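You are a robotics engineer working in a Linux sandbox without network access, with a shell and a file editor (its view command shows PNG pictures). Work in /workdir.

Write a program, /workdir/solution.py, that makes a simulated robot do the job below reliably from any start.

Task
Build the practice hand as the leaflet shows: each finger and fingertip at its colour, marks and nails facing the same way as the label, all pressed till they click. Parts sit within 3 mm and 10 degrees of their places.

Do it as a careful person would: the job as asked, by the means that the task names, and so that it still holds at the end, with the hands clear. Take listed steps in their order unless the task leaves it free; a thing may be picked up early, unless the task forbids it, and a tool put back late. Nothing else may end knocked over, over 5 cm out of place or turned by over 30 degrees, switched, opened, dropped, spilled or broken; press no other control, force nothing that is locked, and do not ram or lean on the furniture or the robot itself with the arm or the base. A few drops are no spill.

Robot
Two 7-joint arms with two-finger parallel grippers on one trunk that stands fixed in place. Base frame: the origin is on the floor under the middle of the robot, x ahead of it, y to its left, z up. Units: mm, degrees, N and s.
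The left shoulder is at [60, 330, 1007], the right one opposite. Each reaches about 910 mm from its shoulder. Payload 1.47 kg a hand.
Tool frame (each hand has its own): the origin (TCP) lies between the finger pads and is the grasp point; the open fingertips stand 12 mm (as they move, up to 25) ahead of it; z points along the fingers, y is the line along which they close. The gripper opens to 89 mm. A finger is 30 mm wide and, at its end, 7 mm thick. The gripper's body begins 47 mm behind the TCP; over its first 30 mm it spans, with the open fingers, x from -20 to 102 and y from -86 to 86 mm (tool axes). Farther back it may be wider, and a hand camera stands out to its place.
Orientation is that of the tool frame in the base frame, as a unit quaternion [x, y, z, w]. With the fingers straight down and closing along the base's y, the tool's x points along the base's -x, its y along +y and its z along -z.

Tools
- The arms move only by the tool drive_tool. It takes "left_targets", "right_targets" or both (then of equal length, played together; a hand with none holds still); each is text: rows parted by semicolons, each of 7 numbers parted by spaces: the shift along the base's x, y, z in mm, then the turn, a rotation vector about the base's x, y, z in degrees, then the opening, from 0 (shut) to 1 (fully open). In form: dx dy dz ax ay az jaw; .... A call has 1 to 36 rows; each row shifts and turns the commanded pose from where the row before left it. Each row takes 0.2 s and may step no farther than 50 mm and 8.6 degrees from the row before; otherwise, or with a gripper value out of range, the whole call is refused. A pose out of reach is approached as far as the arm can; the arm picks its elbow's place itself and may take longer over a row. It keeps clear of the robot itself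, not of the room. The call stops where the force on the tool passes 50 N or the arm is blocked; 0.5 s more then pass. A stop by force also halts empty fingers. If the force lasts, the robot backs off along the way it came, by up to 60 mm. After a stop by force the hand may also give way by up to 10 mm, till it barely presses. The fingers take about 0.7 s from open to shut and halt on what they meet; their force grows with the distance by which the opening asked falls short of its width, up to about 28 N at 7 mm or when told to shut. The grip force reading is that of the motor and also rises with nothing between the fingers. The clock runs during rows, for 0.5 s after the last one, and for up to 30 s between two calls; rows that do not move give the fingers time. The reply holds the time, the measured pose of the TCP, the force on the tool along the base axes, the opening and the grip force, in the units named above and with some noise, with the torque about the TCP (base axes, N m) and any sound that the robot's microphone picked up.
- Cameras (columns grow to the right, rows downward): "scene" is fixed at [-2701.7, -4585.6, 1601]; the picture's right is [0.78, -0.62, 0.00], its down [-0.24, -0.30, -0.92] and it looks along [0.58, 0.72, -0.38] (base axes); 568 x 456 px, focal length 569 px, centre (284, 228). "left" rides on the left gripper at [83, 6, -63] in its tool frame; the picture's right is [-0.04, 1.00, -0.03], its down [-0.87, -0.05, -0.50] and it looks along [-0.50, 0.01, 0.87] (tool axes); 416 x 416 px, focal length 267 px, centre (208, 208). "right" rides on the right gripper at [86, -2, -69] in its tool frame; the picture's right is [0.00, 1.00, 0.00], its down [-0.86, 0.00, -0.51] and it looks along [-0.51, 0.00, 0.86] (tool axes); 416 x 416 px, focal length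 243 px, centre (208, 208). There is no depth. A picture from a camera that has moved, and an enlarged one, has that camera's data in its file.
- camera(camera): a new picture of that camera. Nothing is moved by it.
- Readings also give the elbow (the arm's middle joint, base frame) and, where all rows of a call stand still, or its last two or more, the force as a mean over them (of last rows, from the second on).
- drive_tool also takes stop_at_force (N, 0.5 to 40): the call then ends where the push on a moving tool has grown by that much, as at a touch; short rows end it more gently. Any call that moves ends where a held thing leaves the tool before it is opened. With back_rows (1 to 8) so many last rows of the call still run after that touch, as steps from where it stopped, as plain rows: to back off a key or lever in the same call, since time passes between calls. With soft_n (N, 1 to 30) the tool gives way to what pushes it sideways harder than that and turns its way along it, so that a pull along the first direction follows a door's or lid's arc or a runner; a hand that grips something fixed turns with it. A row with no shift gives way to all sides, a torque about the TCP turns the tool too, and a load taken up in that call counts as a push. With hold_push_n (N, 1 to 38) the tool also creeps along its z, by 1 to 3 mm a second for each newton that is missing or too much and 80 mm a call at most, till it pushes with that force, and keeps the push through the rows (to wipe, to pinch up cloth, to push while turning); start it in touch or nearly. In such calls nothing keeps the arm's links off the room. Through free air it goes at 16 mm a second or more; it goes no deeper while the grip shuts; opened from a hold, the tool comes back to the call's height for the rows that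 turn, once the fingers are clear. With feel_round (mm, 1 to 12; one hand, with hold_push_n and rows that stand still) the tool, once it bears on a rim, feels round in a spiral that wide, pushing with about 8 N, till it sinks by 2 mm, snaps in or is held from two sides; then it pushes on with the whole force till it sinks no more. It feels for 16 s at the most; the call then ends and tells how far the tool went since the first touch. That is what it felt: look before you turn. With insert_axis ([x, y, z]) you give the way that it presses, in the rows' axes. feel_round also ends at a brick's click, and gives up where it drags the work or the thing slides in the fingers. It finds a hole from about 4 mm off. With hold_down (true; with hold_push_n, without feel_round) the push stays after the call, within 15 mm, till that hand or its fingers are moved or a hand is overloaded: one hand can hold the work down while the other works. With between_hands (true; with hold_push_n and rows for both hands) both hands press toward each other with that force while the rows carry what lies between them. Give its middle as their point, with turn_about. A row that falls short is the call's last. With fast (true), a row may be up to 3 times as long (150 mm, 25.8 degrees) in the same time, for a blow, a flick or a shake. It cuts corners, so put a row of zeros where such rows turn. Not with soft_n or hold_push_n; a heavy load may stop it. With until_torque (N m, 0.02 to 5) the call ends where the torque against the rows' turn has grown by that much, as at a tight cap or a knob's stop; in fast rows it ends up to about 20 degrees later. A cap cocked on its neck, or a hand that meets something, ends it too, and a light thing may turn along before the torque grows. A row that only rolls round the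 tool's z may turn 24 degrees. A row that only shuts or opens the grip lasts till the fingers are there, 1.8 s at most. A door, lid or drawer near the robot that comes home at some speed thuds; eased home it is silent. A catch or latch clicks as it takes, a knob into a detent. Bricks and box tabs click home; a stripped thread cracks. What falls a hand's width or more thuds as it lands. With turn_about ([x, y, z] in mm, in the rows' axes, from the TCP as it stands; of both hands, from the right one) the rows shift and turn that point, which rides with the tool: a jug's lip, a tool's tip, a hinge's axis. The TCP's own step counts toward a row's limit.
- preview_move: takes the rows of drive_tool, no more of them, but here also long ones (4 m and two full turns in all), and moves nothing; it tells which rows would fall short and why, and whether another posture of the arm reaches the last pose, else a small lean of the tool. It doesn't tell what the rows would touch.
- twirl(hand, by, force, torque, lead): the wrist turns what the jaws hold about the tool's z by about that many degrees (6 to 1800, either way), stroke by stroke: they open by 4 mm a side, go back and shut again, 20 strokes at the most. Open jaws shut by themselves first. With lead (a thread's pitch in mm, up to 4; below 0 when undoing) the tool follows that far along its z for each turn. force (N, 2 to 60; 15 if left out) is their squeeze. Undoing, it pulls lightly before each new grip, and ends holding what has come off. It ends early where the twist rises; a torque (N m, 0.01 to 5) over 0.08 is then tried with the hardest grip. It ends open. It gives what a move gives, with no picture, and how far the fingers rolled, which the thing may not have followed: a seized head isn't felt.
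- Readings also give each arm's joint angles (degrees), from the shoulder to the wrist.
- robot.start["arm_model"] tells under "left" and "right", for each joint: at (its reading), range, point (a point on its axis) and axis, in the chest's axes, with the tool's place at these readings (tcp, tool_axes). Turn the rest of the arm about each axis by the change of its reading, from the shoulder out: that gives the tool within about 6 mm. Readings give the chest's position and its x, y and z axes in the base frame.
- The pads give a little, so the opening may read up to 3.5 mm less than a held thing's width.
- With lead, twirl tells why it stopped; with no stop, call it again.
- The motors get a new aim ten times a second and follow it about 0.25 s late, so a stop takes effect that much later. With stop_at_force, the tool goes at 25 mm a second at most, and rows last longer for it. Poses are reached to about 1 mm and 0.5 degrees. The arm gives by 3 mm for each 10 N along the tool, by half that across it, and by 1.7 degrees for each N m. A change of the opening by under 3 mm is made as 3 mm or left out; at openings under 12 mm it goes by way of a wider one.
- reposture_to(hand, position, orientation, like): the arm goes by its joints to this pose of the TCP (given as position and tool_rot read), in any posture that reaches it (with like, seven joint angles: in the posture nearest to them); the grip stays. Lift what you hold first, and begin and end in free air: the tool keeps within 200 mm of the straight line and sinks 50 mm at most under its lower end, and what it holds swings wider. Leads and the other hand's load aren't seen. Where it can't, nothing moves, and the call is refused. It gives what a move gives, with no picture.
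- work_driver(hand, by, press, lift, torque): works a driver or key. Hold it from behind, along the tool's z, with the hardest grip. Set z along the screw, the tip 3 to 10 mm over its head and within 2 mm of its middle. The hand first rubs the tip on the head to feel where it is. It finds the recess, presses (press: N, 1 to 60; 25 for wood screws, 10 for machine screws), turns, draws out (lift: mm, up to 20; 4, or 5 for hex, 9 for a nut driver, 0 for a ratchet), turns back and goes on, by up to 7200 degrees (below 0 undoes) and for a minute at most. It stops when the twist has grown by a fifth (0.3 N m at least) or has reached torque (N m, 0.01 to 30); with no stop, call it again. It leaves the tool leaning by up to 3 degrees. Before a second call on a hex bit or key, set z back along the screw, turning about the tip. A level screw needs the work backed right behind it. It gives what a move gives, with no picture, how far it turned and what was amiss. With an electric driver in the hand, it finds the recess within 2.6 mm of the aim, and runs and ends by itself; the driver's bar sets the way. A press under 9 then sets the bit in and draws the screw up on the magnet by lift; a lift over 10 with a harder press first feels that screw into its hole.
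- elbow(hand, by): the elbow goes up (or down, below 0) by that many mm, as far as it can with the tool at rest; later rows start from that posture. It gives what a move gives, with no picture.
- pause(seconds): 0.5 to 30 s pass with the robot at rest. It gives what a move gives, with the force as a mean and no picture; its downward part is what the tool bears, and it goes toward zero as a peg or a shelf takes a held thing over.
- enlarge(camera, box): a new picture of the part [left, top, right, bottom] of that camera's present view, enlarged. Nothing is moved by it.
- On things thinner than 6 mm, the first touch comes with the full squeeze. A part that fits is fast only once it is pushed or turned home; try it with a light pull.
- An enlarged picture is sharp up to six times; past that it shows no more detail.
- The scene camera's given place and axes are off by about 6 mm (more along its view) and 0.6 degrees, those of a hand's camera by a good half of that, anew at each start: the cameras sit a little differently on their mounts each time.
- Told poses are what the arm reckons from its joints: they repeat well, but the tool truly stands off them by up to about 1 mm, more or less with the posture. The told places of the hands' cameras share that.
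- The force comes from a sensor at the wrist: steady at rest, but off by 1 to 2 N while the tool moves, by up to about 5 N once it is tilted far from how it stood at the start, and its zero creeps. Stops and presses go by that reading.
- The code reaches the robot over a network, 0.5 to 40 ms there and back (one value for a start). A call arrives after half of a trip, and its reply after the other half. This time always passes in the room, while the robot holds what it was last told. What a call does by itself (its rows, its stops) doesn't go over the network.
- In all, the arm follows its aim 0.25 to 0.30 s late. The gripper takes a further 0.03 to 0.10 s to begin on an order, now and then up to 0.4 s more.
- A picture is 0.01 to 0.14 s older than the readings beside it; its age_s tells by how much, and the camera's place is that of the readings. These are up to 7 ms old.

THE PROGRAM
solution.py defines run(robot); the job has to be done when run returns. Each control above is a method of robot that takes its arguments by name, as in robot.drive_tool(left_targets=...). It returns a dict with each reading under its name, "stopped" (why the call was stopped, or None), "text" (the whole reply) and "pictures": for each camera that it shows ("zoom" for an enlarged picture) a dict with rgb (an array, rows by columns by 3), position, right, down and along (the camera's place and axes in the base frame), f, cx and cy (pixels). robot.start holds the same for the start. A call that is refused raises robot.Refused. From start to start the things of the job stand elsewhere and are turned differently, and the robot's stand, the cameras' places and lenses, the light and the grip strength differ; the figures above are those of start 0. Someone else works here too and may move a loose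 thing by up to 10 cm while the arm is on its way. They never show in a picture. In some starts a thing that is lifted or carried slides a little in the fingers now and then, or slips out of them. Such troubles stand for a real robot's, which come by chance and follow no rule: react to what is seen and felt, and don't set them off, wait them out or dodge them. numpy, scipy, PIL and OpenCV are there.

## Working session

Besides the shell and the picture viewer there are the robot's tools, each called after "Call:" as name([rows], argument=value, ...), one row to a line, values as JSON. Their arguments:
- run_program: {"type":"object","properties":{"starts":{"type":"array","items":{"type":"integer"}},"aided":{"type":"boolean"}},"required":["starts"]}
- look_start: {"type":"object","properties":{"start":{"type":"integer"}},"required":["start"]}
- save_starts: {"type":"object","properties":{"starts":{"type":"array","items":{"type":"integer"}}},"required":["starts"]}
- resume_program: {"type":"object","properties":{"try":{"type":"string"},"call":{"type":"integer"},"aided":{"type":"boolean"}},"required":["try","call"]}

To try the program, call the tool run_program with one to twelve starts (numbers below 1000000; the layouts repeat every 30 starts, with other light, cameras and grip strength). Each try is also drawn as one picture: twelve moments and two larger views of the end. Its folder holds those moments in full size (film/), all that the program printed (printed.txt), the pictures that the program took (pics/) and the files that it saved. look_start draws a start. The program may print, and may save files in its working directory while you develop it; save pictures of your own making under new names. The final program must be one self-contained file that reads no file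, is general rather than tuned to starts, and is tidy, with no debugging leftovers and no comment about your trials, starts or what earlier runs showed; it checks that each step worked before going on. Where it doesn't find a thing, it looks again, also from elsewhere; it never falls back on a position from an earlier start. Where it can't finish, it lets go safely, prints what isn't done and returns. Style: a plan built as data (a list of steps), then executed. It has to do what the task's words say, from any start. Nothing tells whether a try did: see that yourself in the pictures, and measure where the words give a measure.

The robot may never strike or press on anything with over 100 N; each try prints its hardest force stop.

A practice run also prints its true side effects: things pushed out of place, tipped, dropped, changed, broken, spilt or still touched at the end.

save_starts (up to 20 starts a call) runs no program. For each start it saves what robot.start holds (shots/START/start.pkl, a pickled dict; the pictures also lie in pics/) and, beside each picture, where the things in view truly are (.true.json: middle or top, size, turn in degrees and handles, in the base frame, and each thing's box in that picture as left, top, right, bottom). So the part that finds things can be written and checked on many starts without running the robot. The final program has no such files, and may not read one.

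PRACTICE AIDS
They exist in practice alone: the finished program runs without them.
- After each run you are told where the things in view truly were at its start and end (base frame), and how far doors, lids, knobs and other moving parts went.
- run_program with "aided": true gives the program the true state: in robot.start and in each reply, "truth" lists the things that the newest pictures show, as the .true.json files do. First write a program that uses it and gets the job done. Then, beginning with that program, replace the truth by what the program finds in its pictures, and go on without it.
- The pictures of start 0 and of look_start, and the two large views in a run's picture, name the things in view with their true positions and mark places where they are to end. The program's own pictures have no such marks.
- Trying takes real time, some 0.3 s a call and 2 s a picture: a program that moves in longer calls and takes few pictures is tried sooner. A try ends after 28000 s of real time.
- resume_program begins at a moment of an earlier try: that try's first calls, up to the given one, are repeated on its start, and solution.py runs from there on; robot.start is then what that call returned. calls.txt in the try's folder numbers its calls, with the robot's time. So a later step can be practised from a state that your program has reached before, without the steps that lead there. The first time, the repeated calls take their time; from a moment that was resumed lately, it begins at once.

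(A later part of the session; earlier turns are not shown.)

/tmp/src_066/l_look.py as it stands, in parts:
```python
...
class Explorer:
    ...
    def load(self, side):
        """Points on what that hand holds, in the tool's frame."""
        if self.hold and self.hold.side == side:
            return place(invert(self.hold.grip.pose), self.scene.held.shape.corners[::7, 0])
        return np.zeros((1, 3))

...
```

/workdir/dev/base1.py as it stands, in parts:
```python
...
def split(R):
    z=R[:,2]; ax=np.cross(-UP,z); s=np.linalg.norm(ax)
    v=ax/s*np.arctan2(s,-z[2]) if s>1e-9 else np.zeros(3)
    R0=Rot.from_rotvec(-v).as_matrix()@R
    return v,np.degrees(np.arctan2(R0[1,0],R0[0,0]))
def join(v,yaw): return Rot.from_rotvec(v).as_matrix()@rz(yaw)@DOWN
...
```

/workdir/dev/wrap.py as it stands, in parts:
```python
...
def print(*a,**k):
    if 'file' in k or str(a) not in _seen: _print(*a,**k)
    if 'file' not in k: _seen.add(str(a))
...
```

Call:
run_program(starts=[300,301,302,303,304,305,306,307,308,309,310,311])

```text
start 300: the program ran to its end; ended at 1441 s after 598 calls; force stops 0; side effects: ph little on the floor; picture: runs/066_start300/film.png
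truly, at the start (base frame, mm): practice hand stand middle [629.0, 219.0, 780.0], turned 90.0 degrees; plastic palm middle [688.0, 431.0, 779.0], turned -30.0 degrees; plastic thumb middle [564.0, 17.0, 771.0], turned -12.0 degrees; plastic index finger middle [645.0, 23.0, 771.0], turned -11.0 degrees; plastic long finger middle [658.0, -174.0, 803.0], turned -78.0 degrees; plastic ring finger middle [673.0, -19.0, 801.0], turned -80.0 degrees; plastic little finger middle [636.0, -43.0, 771.0], turned 144.0 degrees; red fingertip middle [599.0, -85.0, 780.0], turned 99.0 degrees; yellow fingertip middle [607.0, 4.0, 771.0], turned 18.0 degrees; teal fingertip middle [566.0, -137.0, 771.0], turned -15.0 degrees; purple fingertip middle [587.0, -102.0, 771.0], turned 153.0 degrees; pink fingertip middle [576.0, -47.0, 780.0], turned 83.0 degrees; pink parts board middle [636.0, -71.0, 766.0], turned -88.0 degrees
truly, at the end (base frame, mm): practice hand stand middle [629.0, 219.0, 780.0], turned 90.0 degrees; plastic palm middle [629.0, 203.0, 837.0], turned 90.0 degrees; plastic thumb middle [629.0, 152.0, 864.0], turned 90.0 degrees; plastic index finger middle [629.0, 185.0, 916.0], turned 89.0 degrees; plastic long finger middle [629.0, 208.0, 921.0], turned 87.0 degrees; plastic ring finger middle [673.0, -19.0, 801.0], turned -80.0 degrees; plastic little finger middle [-192.0, 284.0, 6.0], turned 136.0 degrees; red fingertip middle [599.0, -85.0, 780.0], turned 99.0 degrees; yellow fingertip middle [625.0, -245.0, 765.0], turned -150.0 degrees; teal fingertip middle [566.0, -137.0, 771.0], turned -15.0 degrees; purple fingertip middle [586.0, -102.0, 771.0], turned 152.0 degrees; pink fingertip middle [576.0, -47.0, 780.0], turned 83.0 degrees
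truly, parts that move: acetone pump slides from 0 (shut) to 8 (open) mm: -0 at the start, -0 to -0 on the way, -0 at the end
teal finger: the teal finger is no longer in the grip
yellow finger: there was no room to take it
yellow finger: the yellow finger is no longer in the grip
red finger: it has shifted in the grip
pink finger: the pink finger is no longer in the grip
Stopped: the pink finger is nowhere to be seen. Not done: fit part pink finger, fit part purple finger, fit part teal tip, fit part yellow tip, fit part red tip, fit part pink tip, fit part purple tip, put stand back, inspect

start 301: the program ran to its end; ended at 1439 s after 629 calls; force stops 0; side effects: none; picture: runs/066_start301/film.png
truly, at the start (base frame, mm): practice hand stand middle [607.0, 75.0, 785.0], turned -157.0 degrees; plastic palm middle [572.0, 364.0, 784.0], turned -26.0 degrees; plastic thumb middle [515.0, -56.0, 776.0], turned 49.0 degrees; plastic index finger middle [657.0, -77.0, 776.0], turned -9.0 degrees; plastic long finger middle [643.0, -268.0, 809.0], turned -85.0 degrees; plastic ring finger middle [630.0, -119.0, 806.0], turned -92.0 degrees; plastic little finger middle [664.0, -154.0, 776.0], turned -151.0 degrees; red fingertip middle [583.0, -125.0, 776.0], turned 158.0 degrees; yellow fingertip middle [577.0, -291.0, 776.0], turned -130.0 degrees; teal fingertip middle [608.0, -264.0, 776.0], turned 124.0 degrees; purple fingertip middle [594.0, -85.0, 776.0], turned -1.0 degrees; pink fingertip middle [475.0, -227.0, 770.0], turned -177.0 degrees; pink parts board middle [594.0, -172.0, 771.0], turned -85.0 degrees; cotton pad middle [774.0, -245.0, 765.0], its own corners [[743.0, -217.0, 765.0], [744.0, -266.0, 765.0], [805.0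, -273.0, 765.0], [803.0, -223.0, 765.0]], 100% lying open
truly, at the end (base frame, mm): practice hand stand middle [607.0, 75.0, 785.0], turned -156.0 degrees; plastic palm middle [622.0, 81.0, 842.0], turned -157.0 degrees; plastic thumb middle [669.0, 101.0, 869.0], turned -156.0 degrees; plastic index finger middle [639.0, 88.0, 921.0], turned -158.0 degrees; plastic long finger middle [618.0, 79.0, 926.0], turned -157.0 degrees; plastic ring finger middle [597.0, 70.0, 923.0], turned -158.0 degrees; plastic little finger middle [575.0, 61.0, 916.0], turned -155.0 degrees; red fingertip middle [669.0, 101.0, 906.0], turned -155.0 degrees; yellow fingertip middle [639.0, 89.0, 966.0], turned -158.0 degrees; teal fingertip middle [617.0, 80.0, 975.0], turned -156.0 degrees; purple fingertip middle [596.0, 71.0, 970.0], turned -156.0 degrees; pink fingertip middle [576.0, 62.0, 955.0], turned -158.0 degrees; practice hand leaflet middle [580.0, 650.0, 894.0], turned -90.0 degrees
truly, parts that move: acetone pump slides from 0 (shut) to 8 (open) mm: -0 at the start, -0 to -0 on the way, -0 at the end
pink tip: it has shifted in the grip
All steps are done.

start 302: the program ran to its end; ended at 997 s after 425 calls; force stops 0; side effects: none; picture: runs/066_start302/film.png
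truly, at the start (base frame, mm): practice hand stand middle [635.0, 9.0, 792.0], turned -111.0 degrees; plastic palm middle [665.0, 180.0, 831.0], turned 109.0 degrees; plastic thumb middle [729.0, -315.0, 782.0], turned 42.0 degrees; plastic index finger middle [687.0, -157.0, 812.0], turned 87.0 degrees; plastic long finger middle [690.0, -107.0, 816.0], turned 87.0 degrees; plastic ring finger middle [678.0, -307.0, 814.0], turned -88.0 degrees; plastic little finger middle [684.0, -207.0, 806.0], turned -93.0 degrees; red fingertip middle [609.0, -170.0, 793.0], turned 93.0 degrees; yellow fingertip middle [662.0, -383.0, 777.0], turned -84.0 degrees; teal fingertip middle [566.0, -182.0, 783.0], turned -65.0 degrees; purple fingertip middle [573.0, -256.0, 783.0], turned -164.0 degrees; pink fingertip middle [575.0, -126.0, 783.0], turned -146.0 degrees; grey parts board middle [691.0, 202.0, 778.0], turned -78.0 degrees; pink parts board middle [644.0, -205.0, 779.0], turned -93.0 degrees
truly, at the end (base frame, mm): practice hand stand middle [636.0, 13.0, 792.0], turned -114.0 degrees; plastic palm middle [642.0, 27.0, 849.0], turned -114.0 degrees; plastic thumb middle [662.0, 74.0, 877.0], turned -113.0 degrees; plastic index finger middle [649.0, 44.0, 929.0], turned -113.0 degrees; plastic long finger middle [640.0, 23.0, 933.0], turned -114.0 degrees; plastic ring finger middle [631.0, 2.0, 931.0], turned -113.0 degrees; plastic little finger middle [622.0, -19.0, 923.0], turned -114.0 degrees; red fingertip middle [662.0, 75.0, 913.0], turned -113.0 degrees; yellow fingertip middle [649.0, 45.0, 973.0], turned -114.0 degrees; teal fingertip middle [640.0, 23.0, 982.0], turned -113.0 degrees; purple fingertip middle [630.0, 2.0, 977.0], turned -114.0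 degrees; pink fingertip middle [621.0, -19.0, 962.0], turned -114.0 degrees
All steps are done.

start 303: the program ran to its end; ended at 1322 s after 587 calls; force stops 0; side effects: none; picture: runs/066_start303/film.png
truly, at the start (base frame, mm): practice hand stand middle [614.0, -6.0, 786.0], turned 80.0 degrees; plastic palm middle [656.0, 244.0, 786.0], turned -128.0 degrees; plastic thumb middle [596.0, -294.0, 778.0], turned -15.0 degrees; plastic index finger middle [713.0, -154.0, 777.0], turned 83.0 degrees; plastic long finger middle [600.0, -356.0, 810.0], turned 80.0 degrees; plastic ring finger middle [647.0, -214.0, 808.0], turned -114.0 degrees; plastic little finger middle [708.0, -271.0, 772.0], turned -101.0 degrees; red fingertip middle [562.0, -207.0, 787.0], turned -78.0 degrees; yellow fingertip middle [484.0, -369.0, 771.0], turned -122.0 degrees; teal fingertip middle [565.0, -145.0, 777.0], turned -75.0 degrees; purple fingertip middle [518.0, -200.0, 777.0], turned -117.0 degrees; pink fingertip middle [544.0, -253.0, 777.0], turned -120.0 degrees; pink parts board middle [593.0, -249.0, 773.0], turned -108.0 degrees; cotton pad middle [777.0, -427.0, 767.0], its own corners [[746.0, -399.0, 766.0], [747.0, -449.0, 766.0], [807.0, -456.0, 766.0], [806.0, -406.0, 766.0]], 100% lying open; cotton pad middle [789.0, -359.0, 767.0], its own corners [[764.0, -326.0, 766.0], [756.0, -375.0, 766.0], [814.0, -393.0, 766.0], [822.0, -343.0, 766.0]], 100% lying open; instrument tray middle [775.0, -621.0, 778.0], turned -89.0 degrees
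truly, at the end (base frame, mm): practice hand stand middle [613.0, -6.0, 786.0], turned 81.0 degrees; plastic palm middle [611.0, -21.0, 843.0], turned 81.0 degrees; plastic thumb middle [603.0, -72.0, 871.0], turned 81.0 degrees; plastic index finger middle [608.0, -40.0, 923.0], turned 81.0 degrees; plastic long finger middle [612.0, -17.0, 927.0], turned 81.0 degrees; plastic ring finger middle [615.0, 6.0, 925.0], turned 80.0 degrees; plastic little finger middle [619.0, 28.0, 917.0], turned 81.0 degrees; red fingertip middle [604.0, -72.0, 907.0], turned 78.0 degrees; yellow fingertip middle [609.0, -40.0, 967.0], turned 80.0 degrees; teal fingertip middle [612.0, -17.0, 976.0], turned 82.0 degrees; purple fingertip middle [616.0, 6.0, 971.0], turned 82.0 degrees; pink fingertip middle [619.0, 28.0, 956.0], turned 84.0 degrees
truly, parts that move: acetone pump slides from 0 (shut) to 8 (open) mm: -0 at the start, -0 to -0 on the way, -0 at the end
red finger: the red finger is no longer in the grip
red tip: the red tip is no longer in the grip
All steps are done.

start 304: the program ran to its end; ended at 1502 s after 633 calls; force stops 0; side effects: none; picture: runs/066_start304/film.png
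truly, at the start (base frame, mm): practice hand stand middle [541.0, 75.0, 791.0], turned 48.0 degrees; plastic palm middle [763.0, 304.0, 785.0], turned -152.0 degrees; plastic thumb middle [565.0, -275.0, 782.0], turned 113.0 degrees; plastic index finger middle [580.0, -129.0, 809.0], turned -96.0 degrees; plastic long finger middle [622.0, -103.0, 815.0], turned 60.0 degrees; plastic ring finger middle [505.0, -261.0, 811.0], turned -115.0 degrees; plastic little finger middle [607.0, -196.0, 782.0], turned 137.0 degrees; red fingertip middle [564.0, -32.0, 782.0], turned -142.0 degrees; yellow fingertip middle [528.0, -148.0, 782.0], turned 114.0 degrees; teal fingertip middle [469.0, -236.0, 782.0], turned 24.0 degrees; purple fingertip middle [486.0, -178.0, 791.0], turned 73.0 degrees; pink fingertip middle [513.0, -63.0, 782.0], turned -171.0 degrees; pink parts board middle [538.0, -172.0, 777.0], turned -119.0 degrees
truly, at the end (base frame, mm): practice hand stand middle [541.0, 74.0, 791.0], turned 47.0 degrees; plastic palm middle [530.0, 63.0, 848.0], turned 47.0 degrees; plastic thumb middle [495.0, 25.0, 875.0], turned 49.0 degrees; plastic index finger middle [517.0, 49.0, 927.0], turned 48.0 degrees; plastic long finger middle [533.0, 66.0, 932.0], turned 47.0 degrees; plastic ring finger middle [548.0, 83.0, 929.0], turned 46.0 degrees; plastic little finger middle [564.0, 100.0, 922.0], turned 47.0 degrees; red fingertip middle [495.0, 25.0, 912.0], turned 47.0 degrees; yellow fingertip middle [517.0, 49.0, 972.0], turned 48.0 degrees; teal fingertip middle [533.0, 66.0, 981.0], turned 47.0 degrees; purple fingertip middle [549.0, 83.0, 975.0], turned 49.0 degrees; pink fingertip middle [565.0, 100.0, 961.0], turned 47.0 degrees
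palm: the stand has moved
teal tip: there was no room to take it
teal tip: there was no room to take it
All steps are done.

start 305: the program ran to its end; ended at 1039 s after 459 calls; force stops 0; side effects: ph thumb on the floor; picture: runs/066_start305/film.png
truly, at the start (base frame, mm): practice hand stand middle [609.0, 174.0, 782.0], turned -156.0 degrees; plastic palm middle [643.0, 391.0, 781.0], turned 110.0 degrees; plastic thumb middle [528.0, -129.0, 773.0], turned -31.0 degrees; plastic index finger middle [691.0, -51.0, 773.0], turned -139.0 degrees; plastic long finger middle [613.0, -258.0, 806.0], turned 82.0 degrees; plastic ring finger middle [648.0, -113.0, 803.0], turned 80.0 degrees; plastic little finger middle [684.0, -138.0, 773.0], turned -18.0 degrees; red fingertip middle [546.0, -204.0, 782.0], turned 88.0 degrees; yellow fingertip middle [507.0, -202.0, 773.0], turned -131.0 degrees; teal fingertip middle [617.0, -81.0, 773.0], turned -137.0 degrees; purple fingertip middle [573.0, -67.0, 782.0], turned -113.0 degrees; pink fingertip middle [572.0, -159.0, 773.0], turned 84.0 degrees; pink parts board middle [598.0, -152.0, 768.0], turned -104.0 degrees
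truly, at the end (base frame, mm): practice hand stand middle [609.0, 174.0, 782.0], turned -156.0 degrees; plastic palm middle [623.0, 181.0, 839.0], turned -156.0 degrees; plastic thumb middle [365.0, -190.0, 8.0], turned 123.0 degrees; plastic index finger middle [640.0, 188.0, 918.0], turned -156.0 degrees; plastic long finger middle [619.0, 179.0, 923.0], turned -155.0 degrees; red fingertip middle [546.0, -204.0, 782.0], turned 88.0 degrees; yellow fingertip middle [507.0, -202.0, 773.0], turned -131.0 degrees; teal fingertip middle [617.0, -81.0, 773.0], turned -137.0 degrees; purple fingertip middle [573.0, -67.0, 782.0], turned -113.0 degrees; pink fingertip middle [572.0, -159.0, 773.0], turned 84.0 degrees
palm: the palm is no longer in the grip
red finger: the red finger is no longer in the grip
Stopped: the red finger is nowhere to be seen. Not done: fit part red finger, fit part pink finger, fit part purple finger, fit part teal tip, fit part yellow tip, fit part red tip, fit part pink tip, fit part purple tip, put stand back, inspect

start 306: the program ran to its end; ended at 1227 s after 535 calls; force stops 0; side effects: none; picture: runs/066_start306/film.png
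truly, at the start (base frame, mm): practice hand stand middle [641.0, 114.0, 782.0], turned 87.0 degrees; plastic palm middle [625.0, 392.0, 781.0], turned -133.0 degrees; plastic thumb middle [535.0, -113.0, 773.0], turned -83.0 degrees; plastic index finger middle [692.0, -9.0, 774.0], turned -10.0 degrees; plastic long finger middle [634.0, -68.0, 805.0], turned -85.0 degrees; plastic ring finger middle [654.0, -110.0, 803.0], turned 77.0 degrees; plastic little finger middle [646.0, -210.0, 796.0], turned -86.0 degrees; red fingertip middle [547.0, -233.0, 773.0], turned -63.0 degrees; yellow fingertip middle [593.0, -154.0, 773.0], turned -118.0 degrees; teal fingertip middle [586.0, -16.0, 782.0], turned -79.0 degrees; purple fingertip middle [557.0, -66.0, 773.0], turned -160.0 degrees; pink fingertip middle [611.0, -188.0, 773.0], turned -125.0 degrees; grey parts board middle [631.0, 311.0, 768.0], turned -70.0 degrees; pink parts board middle [614.0, -107.0, 768.0], turned -94.0 degrees
truly, at the end (base frame, mm): practice hand stand middle [641.0, 114.0, 782.0], turned 86.0 degrees; plastic palm middle [640.0, 98.0, 839.0], turned 87.0 degrees; plastic thumb middle [637.0, 47.0, 867.0], turned 88.0 degrees; plastic index finger middle [639.0, 79.0, 919.0], turned 86.0 degrees; plastic long finger middle [640.0, 102.0, 923.0], turned 86.0 degrees; plastic ring finger middle [642.0, 125.0, 921.0], turned 87.0 degrees; plastic little finger middle [643.0, 148.0, 913.0], turned 86.0 degrees; red fingertip middle [637.0, 46.0, 903.0], turned 86.0 degrees; yellow fingertip middle [639.0, 79.0, 963.0], turned 86.0 degrees; teal fingertip middle [641.0, 102.0, 972.0], turned 87.0 degrees; purple fingertip middle [642.0, 125.0, 967.0], turned 88.0 degrees; pink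 fingertip middle [644.0, 148.0, 952.0], turned 85.0 degrees
palm: the palm is no longer in the grip
All steps are done.

start 307: the program ran to its end; ended at 1463 s after 634 calls; force stops 0; side effects: none; picture: runs/066_start307/film.png
truly, at the start (base frame, mm): practice hand stand middle [618.0, 196.0, 781.0], turned -68.0 degrees; plastic palm middle [530.0, 466.0, 781.0], turned -148.0 degrees; plastic thumb middle [717.0, -145.0, 773.0], turned -29.0 degrees; plastic index finger middle [674.0, 92.0, 773.0], turned -166.0 degrees; plastic long finger middle [688.0, -120.0, 805.0], turned -79.0 degrees; plastic ring finger middle [660.0, 27.0, 803.0], turned -79.0 degrees; plastic little finger middle [669.0, -22.0, 795.0], turned 101.0 degrees; red fingertip middle [609.0, 24.0, 772.0], turned 146.0 degrees; yellow fingertip middle [637.0, -107.0, 772.0], turned -124.0 degrees; teal fingertip middle [548.0, 40.0, 772.0], turned 163.0 degrees; purple fingertip middle [568.0, -8.0, 772.0], turned 121.0 degrees; pink fingertip middle [570.0, -116.0, 772.0], turned 128.0 degrees; grey parts board middle [556.0, 407.0, 767.0], turned -69.0 degrees; practice nail middle [667.0, 442.0, 770.0], turned -91.0 degrees; gel brush middle [721.0, 141.0, 763.0], turned -85.0 degrees; pink parts board middle [630.0, -30.0, 768.0], turned -79.0 degrees
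truly, at the end (base frame, mm): practice hand stand middle [618.0, 197.0, 781.0], turned -67.0 degrees; plastic palm middle [612.0, 211.0, 839.0], turned -66.0 degrees; plastic thumb middle [591.0, 258.0, 866.0], turned -69.0 degrees; plastic index finger middle [604.0, 229.0, 918.0], turned -66.0 degrees; plastic long finger middle [613.0, 207.0, 923.0], turned -68.0 degrees; plastic ring finger middle [623.0, 186.0, 920.0], turned -66.0 degrees; plastic little finger middle [632.0, 165.0, 913.0], turned -64.0 degrees; red fingertip middle [591.0, 259.0, 903.0], turned -68.0 degrees; yellow fingertip middle [604.0, 229.0, 962.0], turned -67.0 degrees; teal fingertip middle [613.0, 207.0, 971.0], turned -67.0 degrees; purple fingertip middle [622.0, 186.0, 966.0], turned -66.0 degrees; pink fingertip middle [631.0, 166.0, 951.0], turned -66.0 degrees; grey parts board middle [556.0, 407.0, 768.0], turned -69.0 degrees
truly, parts that move: acetone pump slides from 0 (shut) to 8 (open) mm: -0 at the start, -0 to -0 on the way, -0 at the end
red finger: the red finger is no longer in the grip
red finger: it has shifted in the grip
All steps are done.

start 308: the program ran to its end; ended at 1545 s after 657 calls; force stops 0; side effects: none; picture: runs/066_start308/film.png
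truly, at the start (base frame, mm): practice hand stand middle [682.0, 114.0, 776.0], turned 84.0 degrees; plastic palm middle [650.0, 353.0, 776.0], turned -20.0 degrees; plastic thumb middle [740.0, -50.0, 762.0], turned -32.0 degrees; plastic index finger middle [748.0, -5.0, 762.0], turned -97.0 degrees; plastic long finger middle [717.0, -240.0, 800.0], turned -75.0 degrees; plastic ring finger middle [679.0, -95.0, 797.0], turned 105.0 degrees; plastic little finger middle [663.0, -167.0, 768.0], turned -167.0 degrees; red fingertip middle [581.0, -101.0, 767.0], turned 63.0 degrees; yellow fingertip middle [546.0, -251.0, 761.0], turned -178.0 degrees; teal fingertip middle [571.0, -75.0, 767.0], turned -103.0 degrees; purple fingertip middle [584.0, -191.0, 767.0], turned 119.0 degrees; pink fingertip middle [609.0, -179.0, 776.0], turned 81.0 degrees; grey parts board middle [662.0, 291.0, 762.0], turned -91.0 degrees; pink parts board middle [653.0, -154.0, 762.0], turned -75.0 degrees
truly, at the end (base frame, mm): practice hand stand middle [695.0, 131.0, 776.0], turned 83.0 degrees; plastic palm middle [693.0, 115.0, 833.0], turned 84.0 degrees; plastic thumb middle [688.0, 64.0, 861.0], turned 87.0 degrees; plastic index finger middle [691.0, 97.0, 913.0], turned 85.0 degrees; plastic long finger middle [694.0, 120.0, 917.0], turned 85.0 degrees; plastic ring finger middle [696.0, 142.0, 915.0], turned 86.0 degrees; plastic little finger middle [698.0, 165.0, 907.0], turned 83.0 degrees; red fingertip middle [689.0, 64.0, 897.0], turned 86.0 degrees; yellow fingertip middle [692.0, 96.0, 957.0], turned 83.0 degrees; teal fingertip middle [694.0, 119.0, 966.0], turned 84.0 degrees; purple fingertip middle [696.0, 143.0, 961.0], turned 85.0 degrees; pink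 fingertip middle [698.0, 165.0, 946.0], turned 82.0 degrees
truly, parts that move: acetone pump slides from 0 (shut) to 8 (open) mm: -0 at the start, -0 to -0 on the way, -0 at the end
red finger: the red finger is no longer in the grip
red finger: there was no room to take it
purple tip: it has shifted in the grip
All steps are done.

start 309: the program ran to its end; ended at 1326 s after 574 calls; force stops 0; side effects: none; picture: runs/066_start309/film.png
truly, at the start (base frame, mm): practice hand stand middle [529.0, 186.0, 784.0], turned -31.0 degrees; plastic palm middle [488.0, 408.0, 782.0], turned -41.0 degrees; plastic thumb middle [551.0, -21.0, 776.0], turned -73.0 degrees; plastic index finger middle [657.0, 62.0, 804.0], turned -97.0 degrees; plastic long finger middle [632.0, -137.0, 808.0], turned -97.0 degrees; plastic ring finger middle [651.0, 12.0, 806.0], turned -97.0 degrees; plastic little finger middle [672.0, -64.0, 776.0], turned 154.0 degrees; red fingertip middle [531.0, -103.0, 775.0], turned 55.0 degrees; yellow fingertip middle [559.0, 82.0, 775.0], turned -148.0 degrees; teal fingertip middle [620.0, 28.0, 775.0], turned -55.0 degrees; purple fingertip middle [535.0, -69.0, 785.0], turned -116.0 degrees; pink fingertip middle [507.0, -52.0, 770.0], turned -14.0 degrees; pink parts board middle [605.0, -33.0, 771.0], turned -97.0 degrees; grey parts board middle [575.0, 389.0, 770.0], turned -85.0 degrees; cotton pad middle [788.0, -85.0, 765.0], its own corners [[755.0, -60.0, 764.0], [761.0, -109.0, 764.0], [822.0, -111.0, 764.0], [816.0, -61.0, 764.0]], 100% lying open; cotton pad middle [795.0, -154.0, 765.0], its own corners [[757.0, -135.0, 764.0], [772.0, -183.0, 764.0], [832.0, -174.0, 764.0], [817.0, -125.0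, 764.0]], 100% lying open
truly, at the end (base frame, mm): practice hand stand middle [529.0, 186.0, 784.0], turned -31.0 degrees; plastic palm middle [516.0, 194.0, 841.0], turned -31.0 degrees; plastic thumb middle [472.0, 221.0, 869.0], turned -30.0 degrees; plastic index finger middle [500.0, 204.0, 921.0], turned -31.0 degrees; plastic long finger middle [519.0, 192.0, 925.0], turned -29.0 degrees; plastic ring finger middle [539.0, 180.0, 923.0], turned -31.0 degrees; plastic little finger middle [559.0, 168.0, 915.0], turned -31.0 degrees; red fingertip middle [471.0, 221.0, 905.0], turned -30.0 degrees; yellow fingertip middle [499.0, 204.0, 965.0], turned -31.0 degrees; teal fingertip middle [519.0, 192.0, 974.0], turned -31.0 degrees; purple fingertip middle [539.0, 180.0, 969.0], turned -31.0 degrees; pink fingertip middle [558.0, 168.0, 954.0], turned -31.0 degrees; grey parts board middle [575.0, 389.0, 770.0], turned -85.0 degrees
purple finger: it has shifted in the grip
purple finger: the purple finger is no longer in the grip
All steps are done.

start 310: the program ran to its end; ended at 1477 s after 634 calls; force stops 0; side effects: none; picture: runs/066_start310/film.png
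truly, at the start (base frame, mm): practice hand stand middle [711.0, 72.0, 792.0], turned -80.0 degrees; plastic palm middle [736.0, 368.0, 791.0], turned 15.0 degrees; plastic thumb middle [635.0, -180.0, 783.0], turned 108.0 degrees; plastic index finger middle [691.0, -72.0, 811.0], turned -89.0 degrees; plastic long finger middle [695.0, -272.0, 816.0], turned 91.0 degrees; plastic ring finger middle [692.0, -122.0, 813.0], turned -98.0 degrees; plastic little finger middle [787.0, -111.0, 777.0], turned 32.0 degrees; red fingertip middle [596.0, -90.0, 783.0], turned 127.0 degrees; yellow fingertip middle [600.0, -305.0, 783.0], turned 11.0 degrees; teal fingertip middle [648.0, -91.0, 783.0], turned 137.0 degrees; purple fingertip middle [539.0, -248.0, 777.0], turned 57.0 degrees; pink fingertip middle [565.0, -179.0, 783.0], turned -114.0 degrees; pink parts board middle [653.0, -173.0, 778.0], turned -89.0 degrees
truly, at the end (base frame, mm): practice hand stand middle [672.0, 86.0, 792.0], turned -84.0 degrees; plastic palm middle [670.0, 102.0, 849.0], turned -84.0 degrees; plastic thumb middle [665.0, 153.0, 876.0], turned -85.0 degrees; plastic index finger middle [668.0, 121.0, 928.0], turned -85.0 degrees; plastic long finger middle [671.0, 98.0, 933.0], turned -84.0 degrees; plastic ring finger middle [673.0, 75.0, 930.0], turned -83.0 degrees; plastic little finger middle [676.0, 52.0, 923.0], turned -83.0 degrees; red fingertip middle [665.0, 153.0, 913.0], turned -86.0 degrees; yellow fingertip middle [668.0, 121.0, 973.0], turned -85.0 degrees; teal fingertip middle [670.0, 98.0, 982.0], turned -84.0 degrees; purple fingertip middle [673.0, 75.0, 977.0], turned -84.0 degrees; pink fingertip middle [675.0, 52.0, 962.0], turned -84.0 degrees
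truly, parts that move: acetone pump slides from 0 (shut) to 8 (open) mm: -0 at the start, -0 to -0 on the way, -0 at the end
All steps are done.

start 311: the program ran to its end; ended at 1331 s after 563 calls; force stops 0; side effects: none; picture: runs/066_start311/film.png
truly, at the start (base frame, mm): practice hand stand middle [514.0, 237.0, 773.0], turned -88.0 degrees; plastic palm middle [527.0, 455.0, 812.0], turned 87.0 degrees; plastic thumb middle [663.0, -15.0, 765.0], turned -9.0 degrees; plastic index finger middle [541.0, 108.0, 765.0], turned 17.0 degrees; plastic long finger middle [654.0, -85.0, 797.0], turned -70.0 degrees; plastic ring finger middle [603.0, 57.0, 795.0], turned 117.0 degrees; plastic little finger middle [585.0, -30.0, 765.0], turned -39.0 degrees; red fingertip middle [502.0, 35.0, 774.0], turned 111.0 degrees; yellow fingertip middle [527.0, -135.0, 761.0], turned -127.0 degrees; teal fingertip middle [496.0, 101.0, 764.0], turned 62.0 degrees; purple fingertip middle [538.0, -72.0, 764.0], turned 14.0 degrees; pink fingertip middle [557.0, 5.0, 774.0], turned 123.0 degrees; pink parts board middle [583.0, -4.0, 760.0], turned -70.0 degrees; gel brush middle [692.0, 122.0, 755.0], turned -68.0 degrees; cotton pad middle [781.0, -35.0, 754.0], its own corners [[746.0, -12.0, 753.0], [755.0, -61.0, 753.0], [816.0, -57.0, 753.0], [806.0, -8.0, 753.0]], 100% lying open; grey parts board middle [562.0, 474.0, 759.0], turned -55.0 degrees
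truly, at the end (base frame, mm): practice hand stand middle [514.0, 237.0, 773.0], turned -87.0 degrees; plastic palm middle [513.0, 253.0, 830.0], turned -87.0 degrees; plastic thumb middle [510.0, 304.0, 858.0], turned -88.0 degrees; plastic index finger middle [512.0, 272.0, 910.0], turned -87.0 degrees; plastic long finger middle [513.0, 249.0, 914.0], turned -88.0 degrees; plastic ring finger middle [514.0, 226.0, 912.0], turned -87.0 degrees; plastic little finger middle [515.0, 203.0, 904.0], turned -87.0 degrees; red fingertip middle [510.0, 305.0, 894.0], turned -88.0 degrees; yellow fingertip middle [511.0, 272.0, 954.0], turned -88.0 degrees; teal fingertip middle [513.0, 249.0, 963.0], turned -87.0 degrees; purple fingertip middle [514.0, 226.0, 958.0], turned -86.0 degrees; pink fingertip middle [515.0, 203.0, 943.0], turned -87.0 degrees; grey parts board middle [562.0, 474.0, 759.0], turned -55.0 degrees
truly, parts that move: acetone pump slides from 0 (shut) to 8 (open) mm: -0 at the start, -0 to -0 on the way, -0 at the end
purple finger: it has shifted in the grip
yellow tip: the yellow tip is no longer in the grip
All steps are done.
```

```bash
cd /workdir; cat dev/t_drops.py; ls runs/066_start300; sed -n 1,5p runs/066_start300/calls.txt | cut -c1-400; grep -n -i "left the\|leaves\|slip" runs/066_start3*/calls.txt | cut -c1-120 | head -30
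```

```text
import re,glob,numpy as np,pickle
TN={'palm':'plastic palm','red finger':'plastic thumb','yellow finger':'plastic index finger','teal finger':'plastic long finger','purple finger':'plastic ring finger','pink finger':'plastic little finger',**{c+' tip':c+' fingertip' for c in 'red yellow teal pink purple'.split()}}
import sys; sys.path.insert(0,'dev')
from lib import ZONE
R=[]
for d in sorted(glob.glob('runs/0[3-9]*')):
    try: L=open(d+'/log.txt').read().splitlines()
    except: continue
    for i,l in enumerate(L):
        m=re.search(r'HUNT (\w+ ?\w*) \[([^\]]*)\]',l)
        if m and 'no longer' in L[i-1]:
            name=m[1].strip(); p=np.array(m[2].split(),float)
            v=[re.search(r'see v(\d+)',x) for x in L[i:i+12]]; v=[int(x[1]) for x in v if x]
            try:
                D=pickle.load(open(f'{d}/v{v[0]:03d}.pkl','rb')); st=D['state']; a,b,c=st['inland']
                inl=lambda q: a+(b-a)*(q[0]-ZONE[0][0])/100+(c-a)*(q[1]-ZONE[0][1])/100
                q=None
                for k in range(v[0]-2,v[0]+25):
                    t=pickle.load(open(f'{d}/v{k:03d}.pkl','rb'))['truth'].get(TN[name])
                    if t: q=np.array(t['centre']); break
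                R.append((round(p[2]-st['table']),name,d[5:],'inland %.0f'%inl(p),'went %.0f'%np.linalg.norm((q-p)[:2]) if q is not None else '?','FLOOR' if q is not None and q[2]<500 else ''))
            except Exception as e: R.append((round(p[2]-760),name,d[5:],'?'))
for r in sorted(R): print(*r)
print(len(glob.glob('runs/0[3-9]*/log.txt')))
calls.txt
film
film.png
pics
printed.txt
solution.py
1 1.1 s drive_tool
2 4.1 s reposture_to
3 5.3 s drive_tool
4 6.6 s drive_tool
5 9.7 s reposture_to
```

View /workdir/runs/066_start305/film.png

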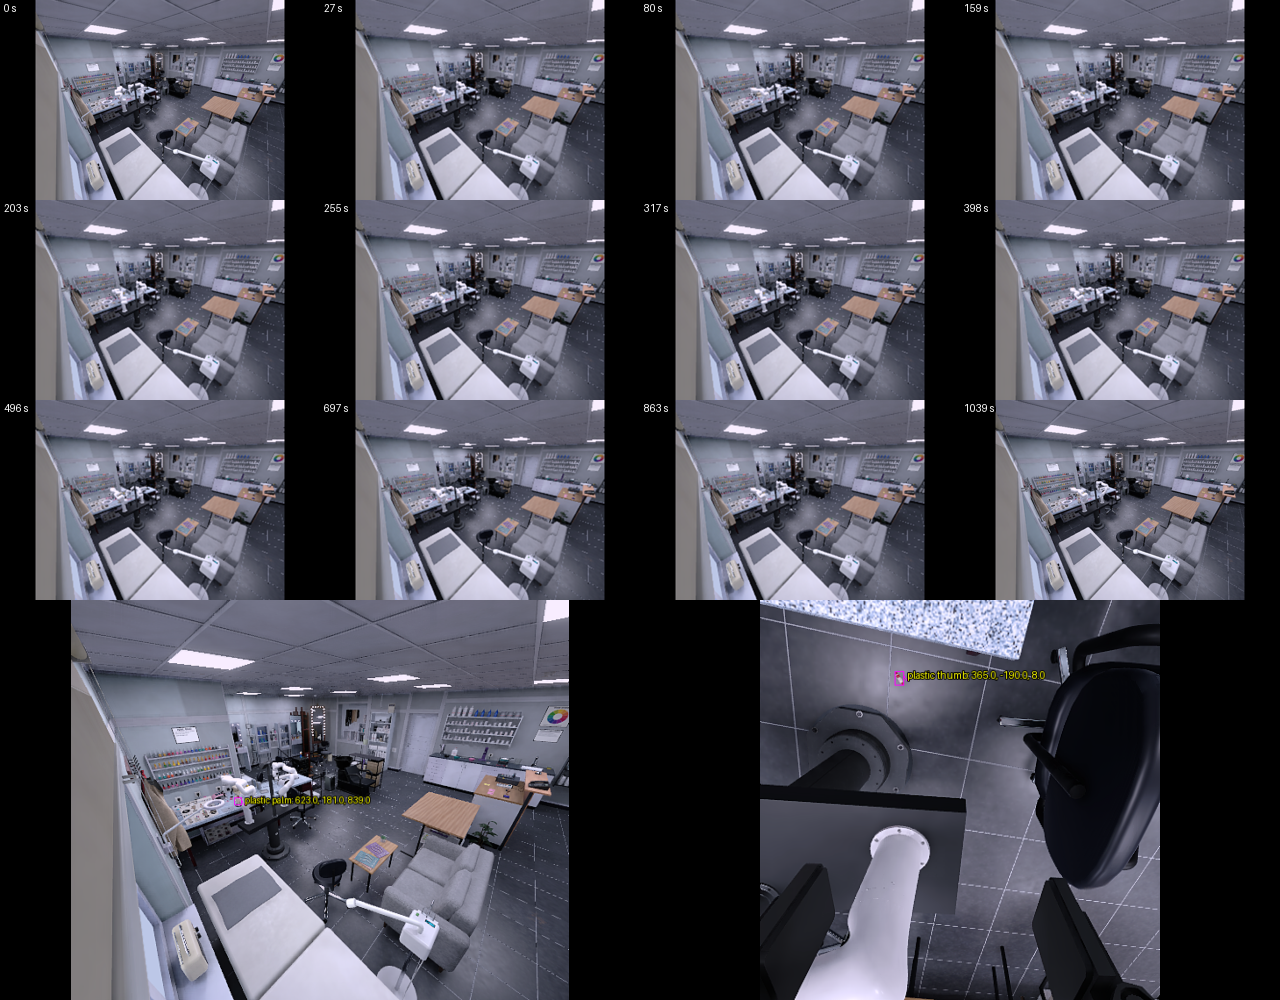

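```bash
cd /workdir && ls runs/066_start305/pics | wc -l; ls runs/066_start305/pics | head -6; cat $(ls runs/066_start305/pics/*.json | sed -n 10p) | head -c 600; echo; awk '{printf "%s:%s:%s ", $1,$2,substr($4,1,3)}' runs/066_start305/calls.txt | cut -c2200-4500
```

```text
284
000_left.json
000_left.png
000_right.json
000_right.png
000_scene.json
000_scene.png
{"position": [583.6, -96.8, 1093.9], "right": [-0.775, -0.5542, -0.3038], "down": [-0.625, 0.7434, 0.2382], "along": [0.0938, 0.3745, -0.9225], "f": 265.5, "cx": 208.0, "cy": 208.0, "age_s": 0.036}
:dri 169:392.3:enl 170:395.2:dri 171:397.7:dri 172:400.8:dri 173:404.0:dri 174:407.1:dri 175:410.2:dri 176:411.6:dri 177:413.3:dri 178:415.8:dri 179:421.3:dri 180:421.3:enl 181:424.1:dri 182:426.4:dri 183:426.4:enl 184:430.7:dri 185:430.7:enl 186:433.2:dri 187:435.5:dri 188:436.8:dri 189:438.3:dri 190:442.3:dri 191:443.4:dri 192:444.8:dri 193:444.8:enl 194:447.2:dri 195:449.0:dri 196:452.8:dri 197:452.8:enl 198:457.1:dri 199:458.4:dri 200:459.7:dri 201:461.6:dri 202:465.3:dri 203:465.3:enl 204:468.2:dri 205:469.4:dri 206:473.1:dri 207:474.2:dri 208:475.8:dri 209:475.8:enl 210:478.3:dri 211:480.0:dri 212:482.6:dri 213:487.5:dri 214:487.5:enl 215:490.1:dri 216:490.1:enl 217:492.5:dri 218:496.3:dri 219:497.6:dri 220:499.1:dri 221:500.8:dri 222:503.5:dri 223:503.5:enl 224:506.8:dri 225:506.8:enl 226:513.7:dri 227:515.1:dri 228:521.8:dri 229:521.8:enl 230:524.1:dri 231:525.5:dri 232:530.0:dri 233:530.9:dri 234:532.4:dri 235:532.4:enl 236:535.1:dri 237:536.8:dri 238:541.8:dri 239:541.8:enl 240:544.4:dri 241:544.4:enl 242:546.9:dri 243:549.2:dri 244:552.3:dri 245:555.4:dri 246:558.6:dri 247:559.9:dri 248:561.6:dri 249:567.7:dri 250:569.3:dri 251:574.6:dri 252:574.6:enl 253:576.3:rep 254:577.8:rep 255:578.9:rep 256:580.0:rep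 257:581.1:rep 258:589.1:dri 259:589.1:enl 260:591.7:dri 261:593.0:dri 262:596.8:dri 263:597.9:dri 264:599.4:dri 265:599.4:enl 266:602.3:dri 267:603.9:dri 268:605.7:dri 269:607.5:dri 270:610.0:dri 271:610.0:enl 272:614.1:dri 273:614.1:enl 274:619.3:dri 275:619.3:enl 276:624.5:dri 277:624.5:enl 278:629.0:dri 279:629.0:enl 280:634.0:dri 281:634.0:enl 282:635.2:rep 283:636.5:rep 284:637.7:rep 285:638.8:rep 286:640.2:rep 287:643.1:dri 288:643.1:enl 289:652.4:dri 290:652.4:enl 291:656.6:dri 292:656.6:enl 293:660.5:dri 294:660.5:enl 295:665.7:dri 296:665.7:enl 297:669.9:dri 298:669.9:enl 299:674.2:dri 300:674.2:enl 301:679.9:dri 302:679.9:enl 303:683.1:dri 304:683.1:enl 305:688.0:dri 306:688.0:enl 307:692.7:dri 308:692.7:enl 309:696.5:dri 310:696.5:enl 311:701.8:dri 312:701.8:enl 313:704.1:rep 314:705.2:rep 315:706.2:rep 316:707.4:rep 317:711.5:dri 318:711.5:enl 319:715.4:dri 320:715.4:enl 321:720.6:dri 322:720.6:enl 323:724.7:dri 324:724.7:enl 325:727.8:dri 326:727.8:enl 327:731.4:dri 328:731.4:enl 329:736.7:dri 330:736.7:enl 331:740.5:dri 332:740.6:enl 
```

```bash
cd /workdir && cat > /tmp/sheet.py <<'E'
import sys,glob,json,cv2,numpy as np
d=sys.argv[1]; a,b=int(sys.argv[2]),int(sys.argv[3])
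calls=[l.split() for l in open(d+'/calls.txt')]
enl=[int(c[0]) for c in calls if c[3]=='enlarge']
fs=sorted(f for f in glob.glob(d+'/pics/*.png') if not '/000_' in f)
print(len(fs),len(enl),fs[:3])
T=[]
for f,c in zip(fs,enl):
    if a<=c<=b:
        im=cv2.resize(cv2.imread(f),(300,300)); j=json.load(open(f[:-3]+'json'))
        cv2.putText(im,f"{c} {np.round(j['position']).astype(int)}",(3,14),0,0.45,(0,255,255),1); T.append(im)
while len(T)%4: T.append(T[0]*0)
cv2.imwrite('pics/m.png',np.vstack([np.hstack(T[i:i+4]) for i in range(0,len(T),4)]))
E
python3 /tmp/sheet.py runs/066_start305 250 282
```

```text
139 139 ['runs/066_start305/pics/010_zoom.png', 'runs/066_start305/pics/013_zoom.png', 'runs/066_start305/pics/015_zoom.png']
```

View /workdir/pics/m.png

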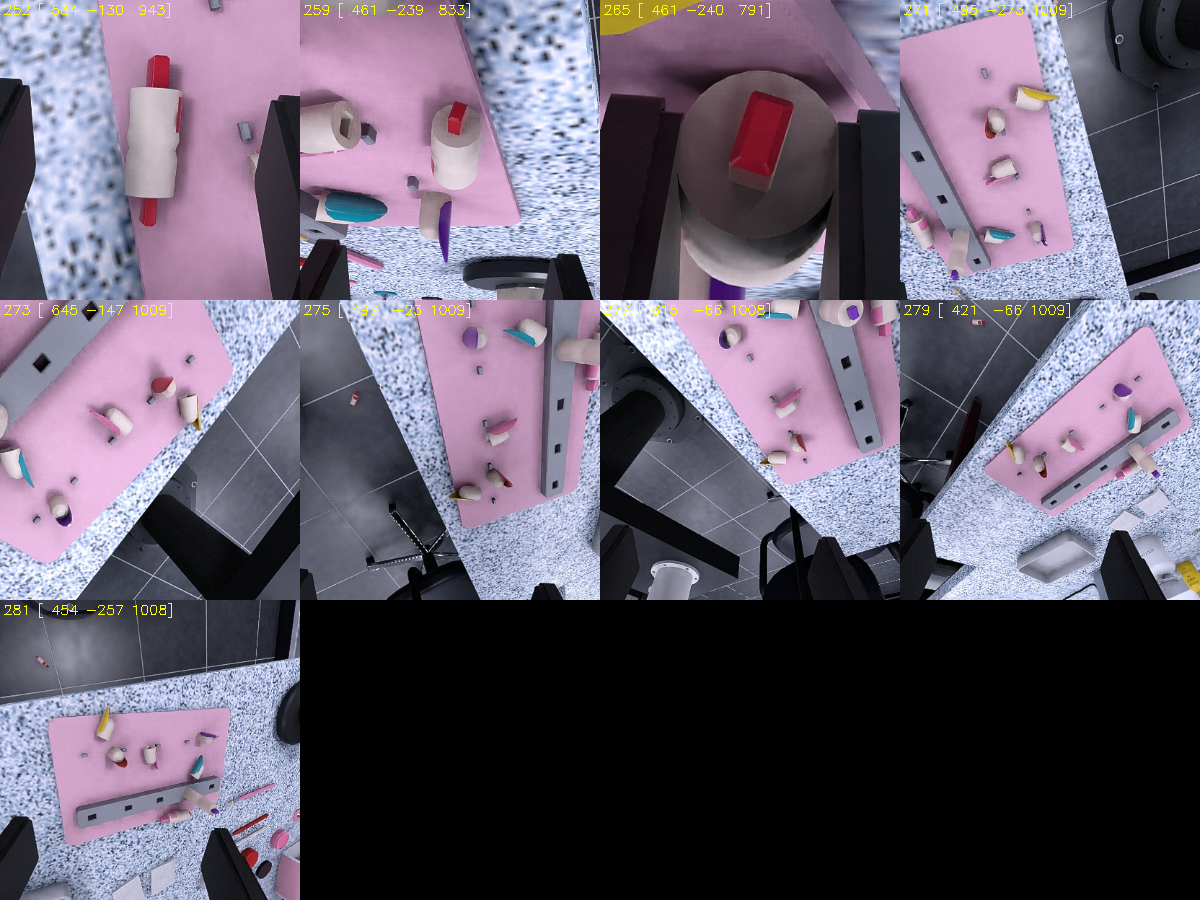

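```bash
cd /workdir && python3 - <<'E'
import glob,json,numpy as np
d='runs/066_start300'
calls=[l.split() for l in open(d+'/calls.txt')]
enl=[int(c[0]) for c in calls if c[3]=='enlarge']
fs=sorted(f for f in glob.glob(d+'/pics/*.json') if not '/000_' in f)
print(' '.join(f"{c}:{json.load(open(f))['position'][2]:.0f}" for f,c in zip(fs,enl)))
E
```

```text
8:1178 10:1191 12:1183 14:1193 17:1093 19:1094 21:1094 23:1109 26:1006 28:1005 34:1007 37:1004 39:1005 41:1005 47:1007 49:1006 51:1006 53:1006 55:1005 57:1005 59:889 65:803 69:956 71:949 87:1086 89:1087 92:1047 98:959 105:999 111:931 118:1005 120:1006 122:1006 125:926 131:876 136:900 145:942 151:899 160:1030 162:984 173:1020 175:1020 177:1021 179:1020 181:1005 183:1005 185:1004 189:913 195:874 200:897 212:941 218:896 223:928 232:945 238:902 245:863 247:817 254:1048 256:1048 260:946 269:945 275:876 282:1005 284:1005 286:1006 289:939 295:900 306:1019 308:973 319:904 325:854 329:878 337:965 341:1032 343:1032 345:1032 347:1030 349:1005 351:1004 353:1006 356:901 362:850 366:878 373:938 379:897 384:862 386:815 393:1039 395:1039 399:924 405:860 410:1005 412:959 423:906 429:857 437:1006 439:1005 441:1006 443:1005 445:1006 447:1005 449:1005 451:1006 453:1006 455:1006 457:1006 459:1005 461:1006 463:1005 465:1004 467:1005 469:1006 471:1006 473:1006 475:1006 477:1005 479:1005 481:1005 483:1006 485:1005 492:1005 494:1006 496:1007 499:1006 501:1005 503:1006 510:1005 512:1006 514:1006 517:1004 519:1005 521:1006 527:1006 529:1007 531:1005 537:1006 539:1005 541:1005 547:1007 549:1006 551:1005 554:1006 556:1006 561:1005 563:1005 565:1005 567:1005 570:1005 572:1007 574:1006 577:1004 579:1007 581:1004 583:1077 585:1148 587:1077 593:1007 595:1006 597:1149
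```

```bash
cd /workdir && python3 /tmp/sheet.py runs/066_start300 405 445; sed -n 405,438p runs/066_start300/calls.txt | awk '{printf "%s:%s:%s ", $1,$2,substr($4,1,3)}'
```

```text
159 159 ['runs/066_start300/pics/010_zoom.png', 'runs/066_start300/pics/013_zoom.png', 'runs/066_start300/pics/015_zoom.png']
405:972.9:enl 406:975.6:dri 407:977.3:dri 408:978.7:dri 409:985.7:dri 410:985.7:enl 411:988.5:dri 412:988.5:enl 413:991.0:dri 414:993.5:dri 415:996.6:dri 416:999.8:dri 417:1003.0:dri 418:1004.7:dri 419:1006.5:dri 420:1008.7:dri 421:1010.2:dri 422:1014.6:dri 423:1014.6:enl 424:1017.4:dri 425:1018.9:dri 426:1023.0:dri 427:1024.1:dri 428:1025.5:dri 429:1025.5:enl 430:1028.1:dri 431:1029.9:dri 432:1031.8:dri 433:1035.0:dri 434:1036.8:dri 435:1038.6:dri 436:1041.2:dri 437:1041.2:enl 438:1045.7:dri 
```

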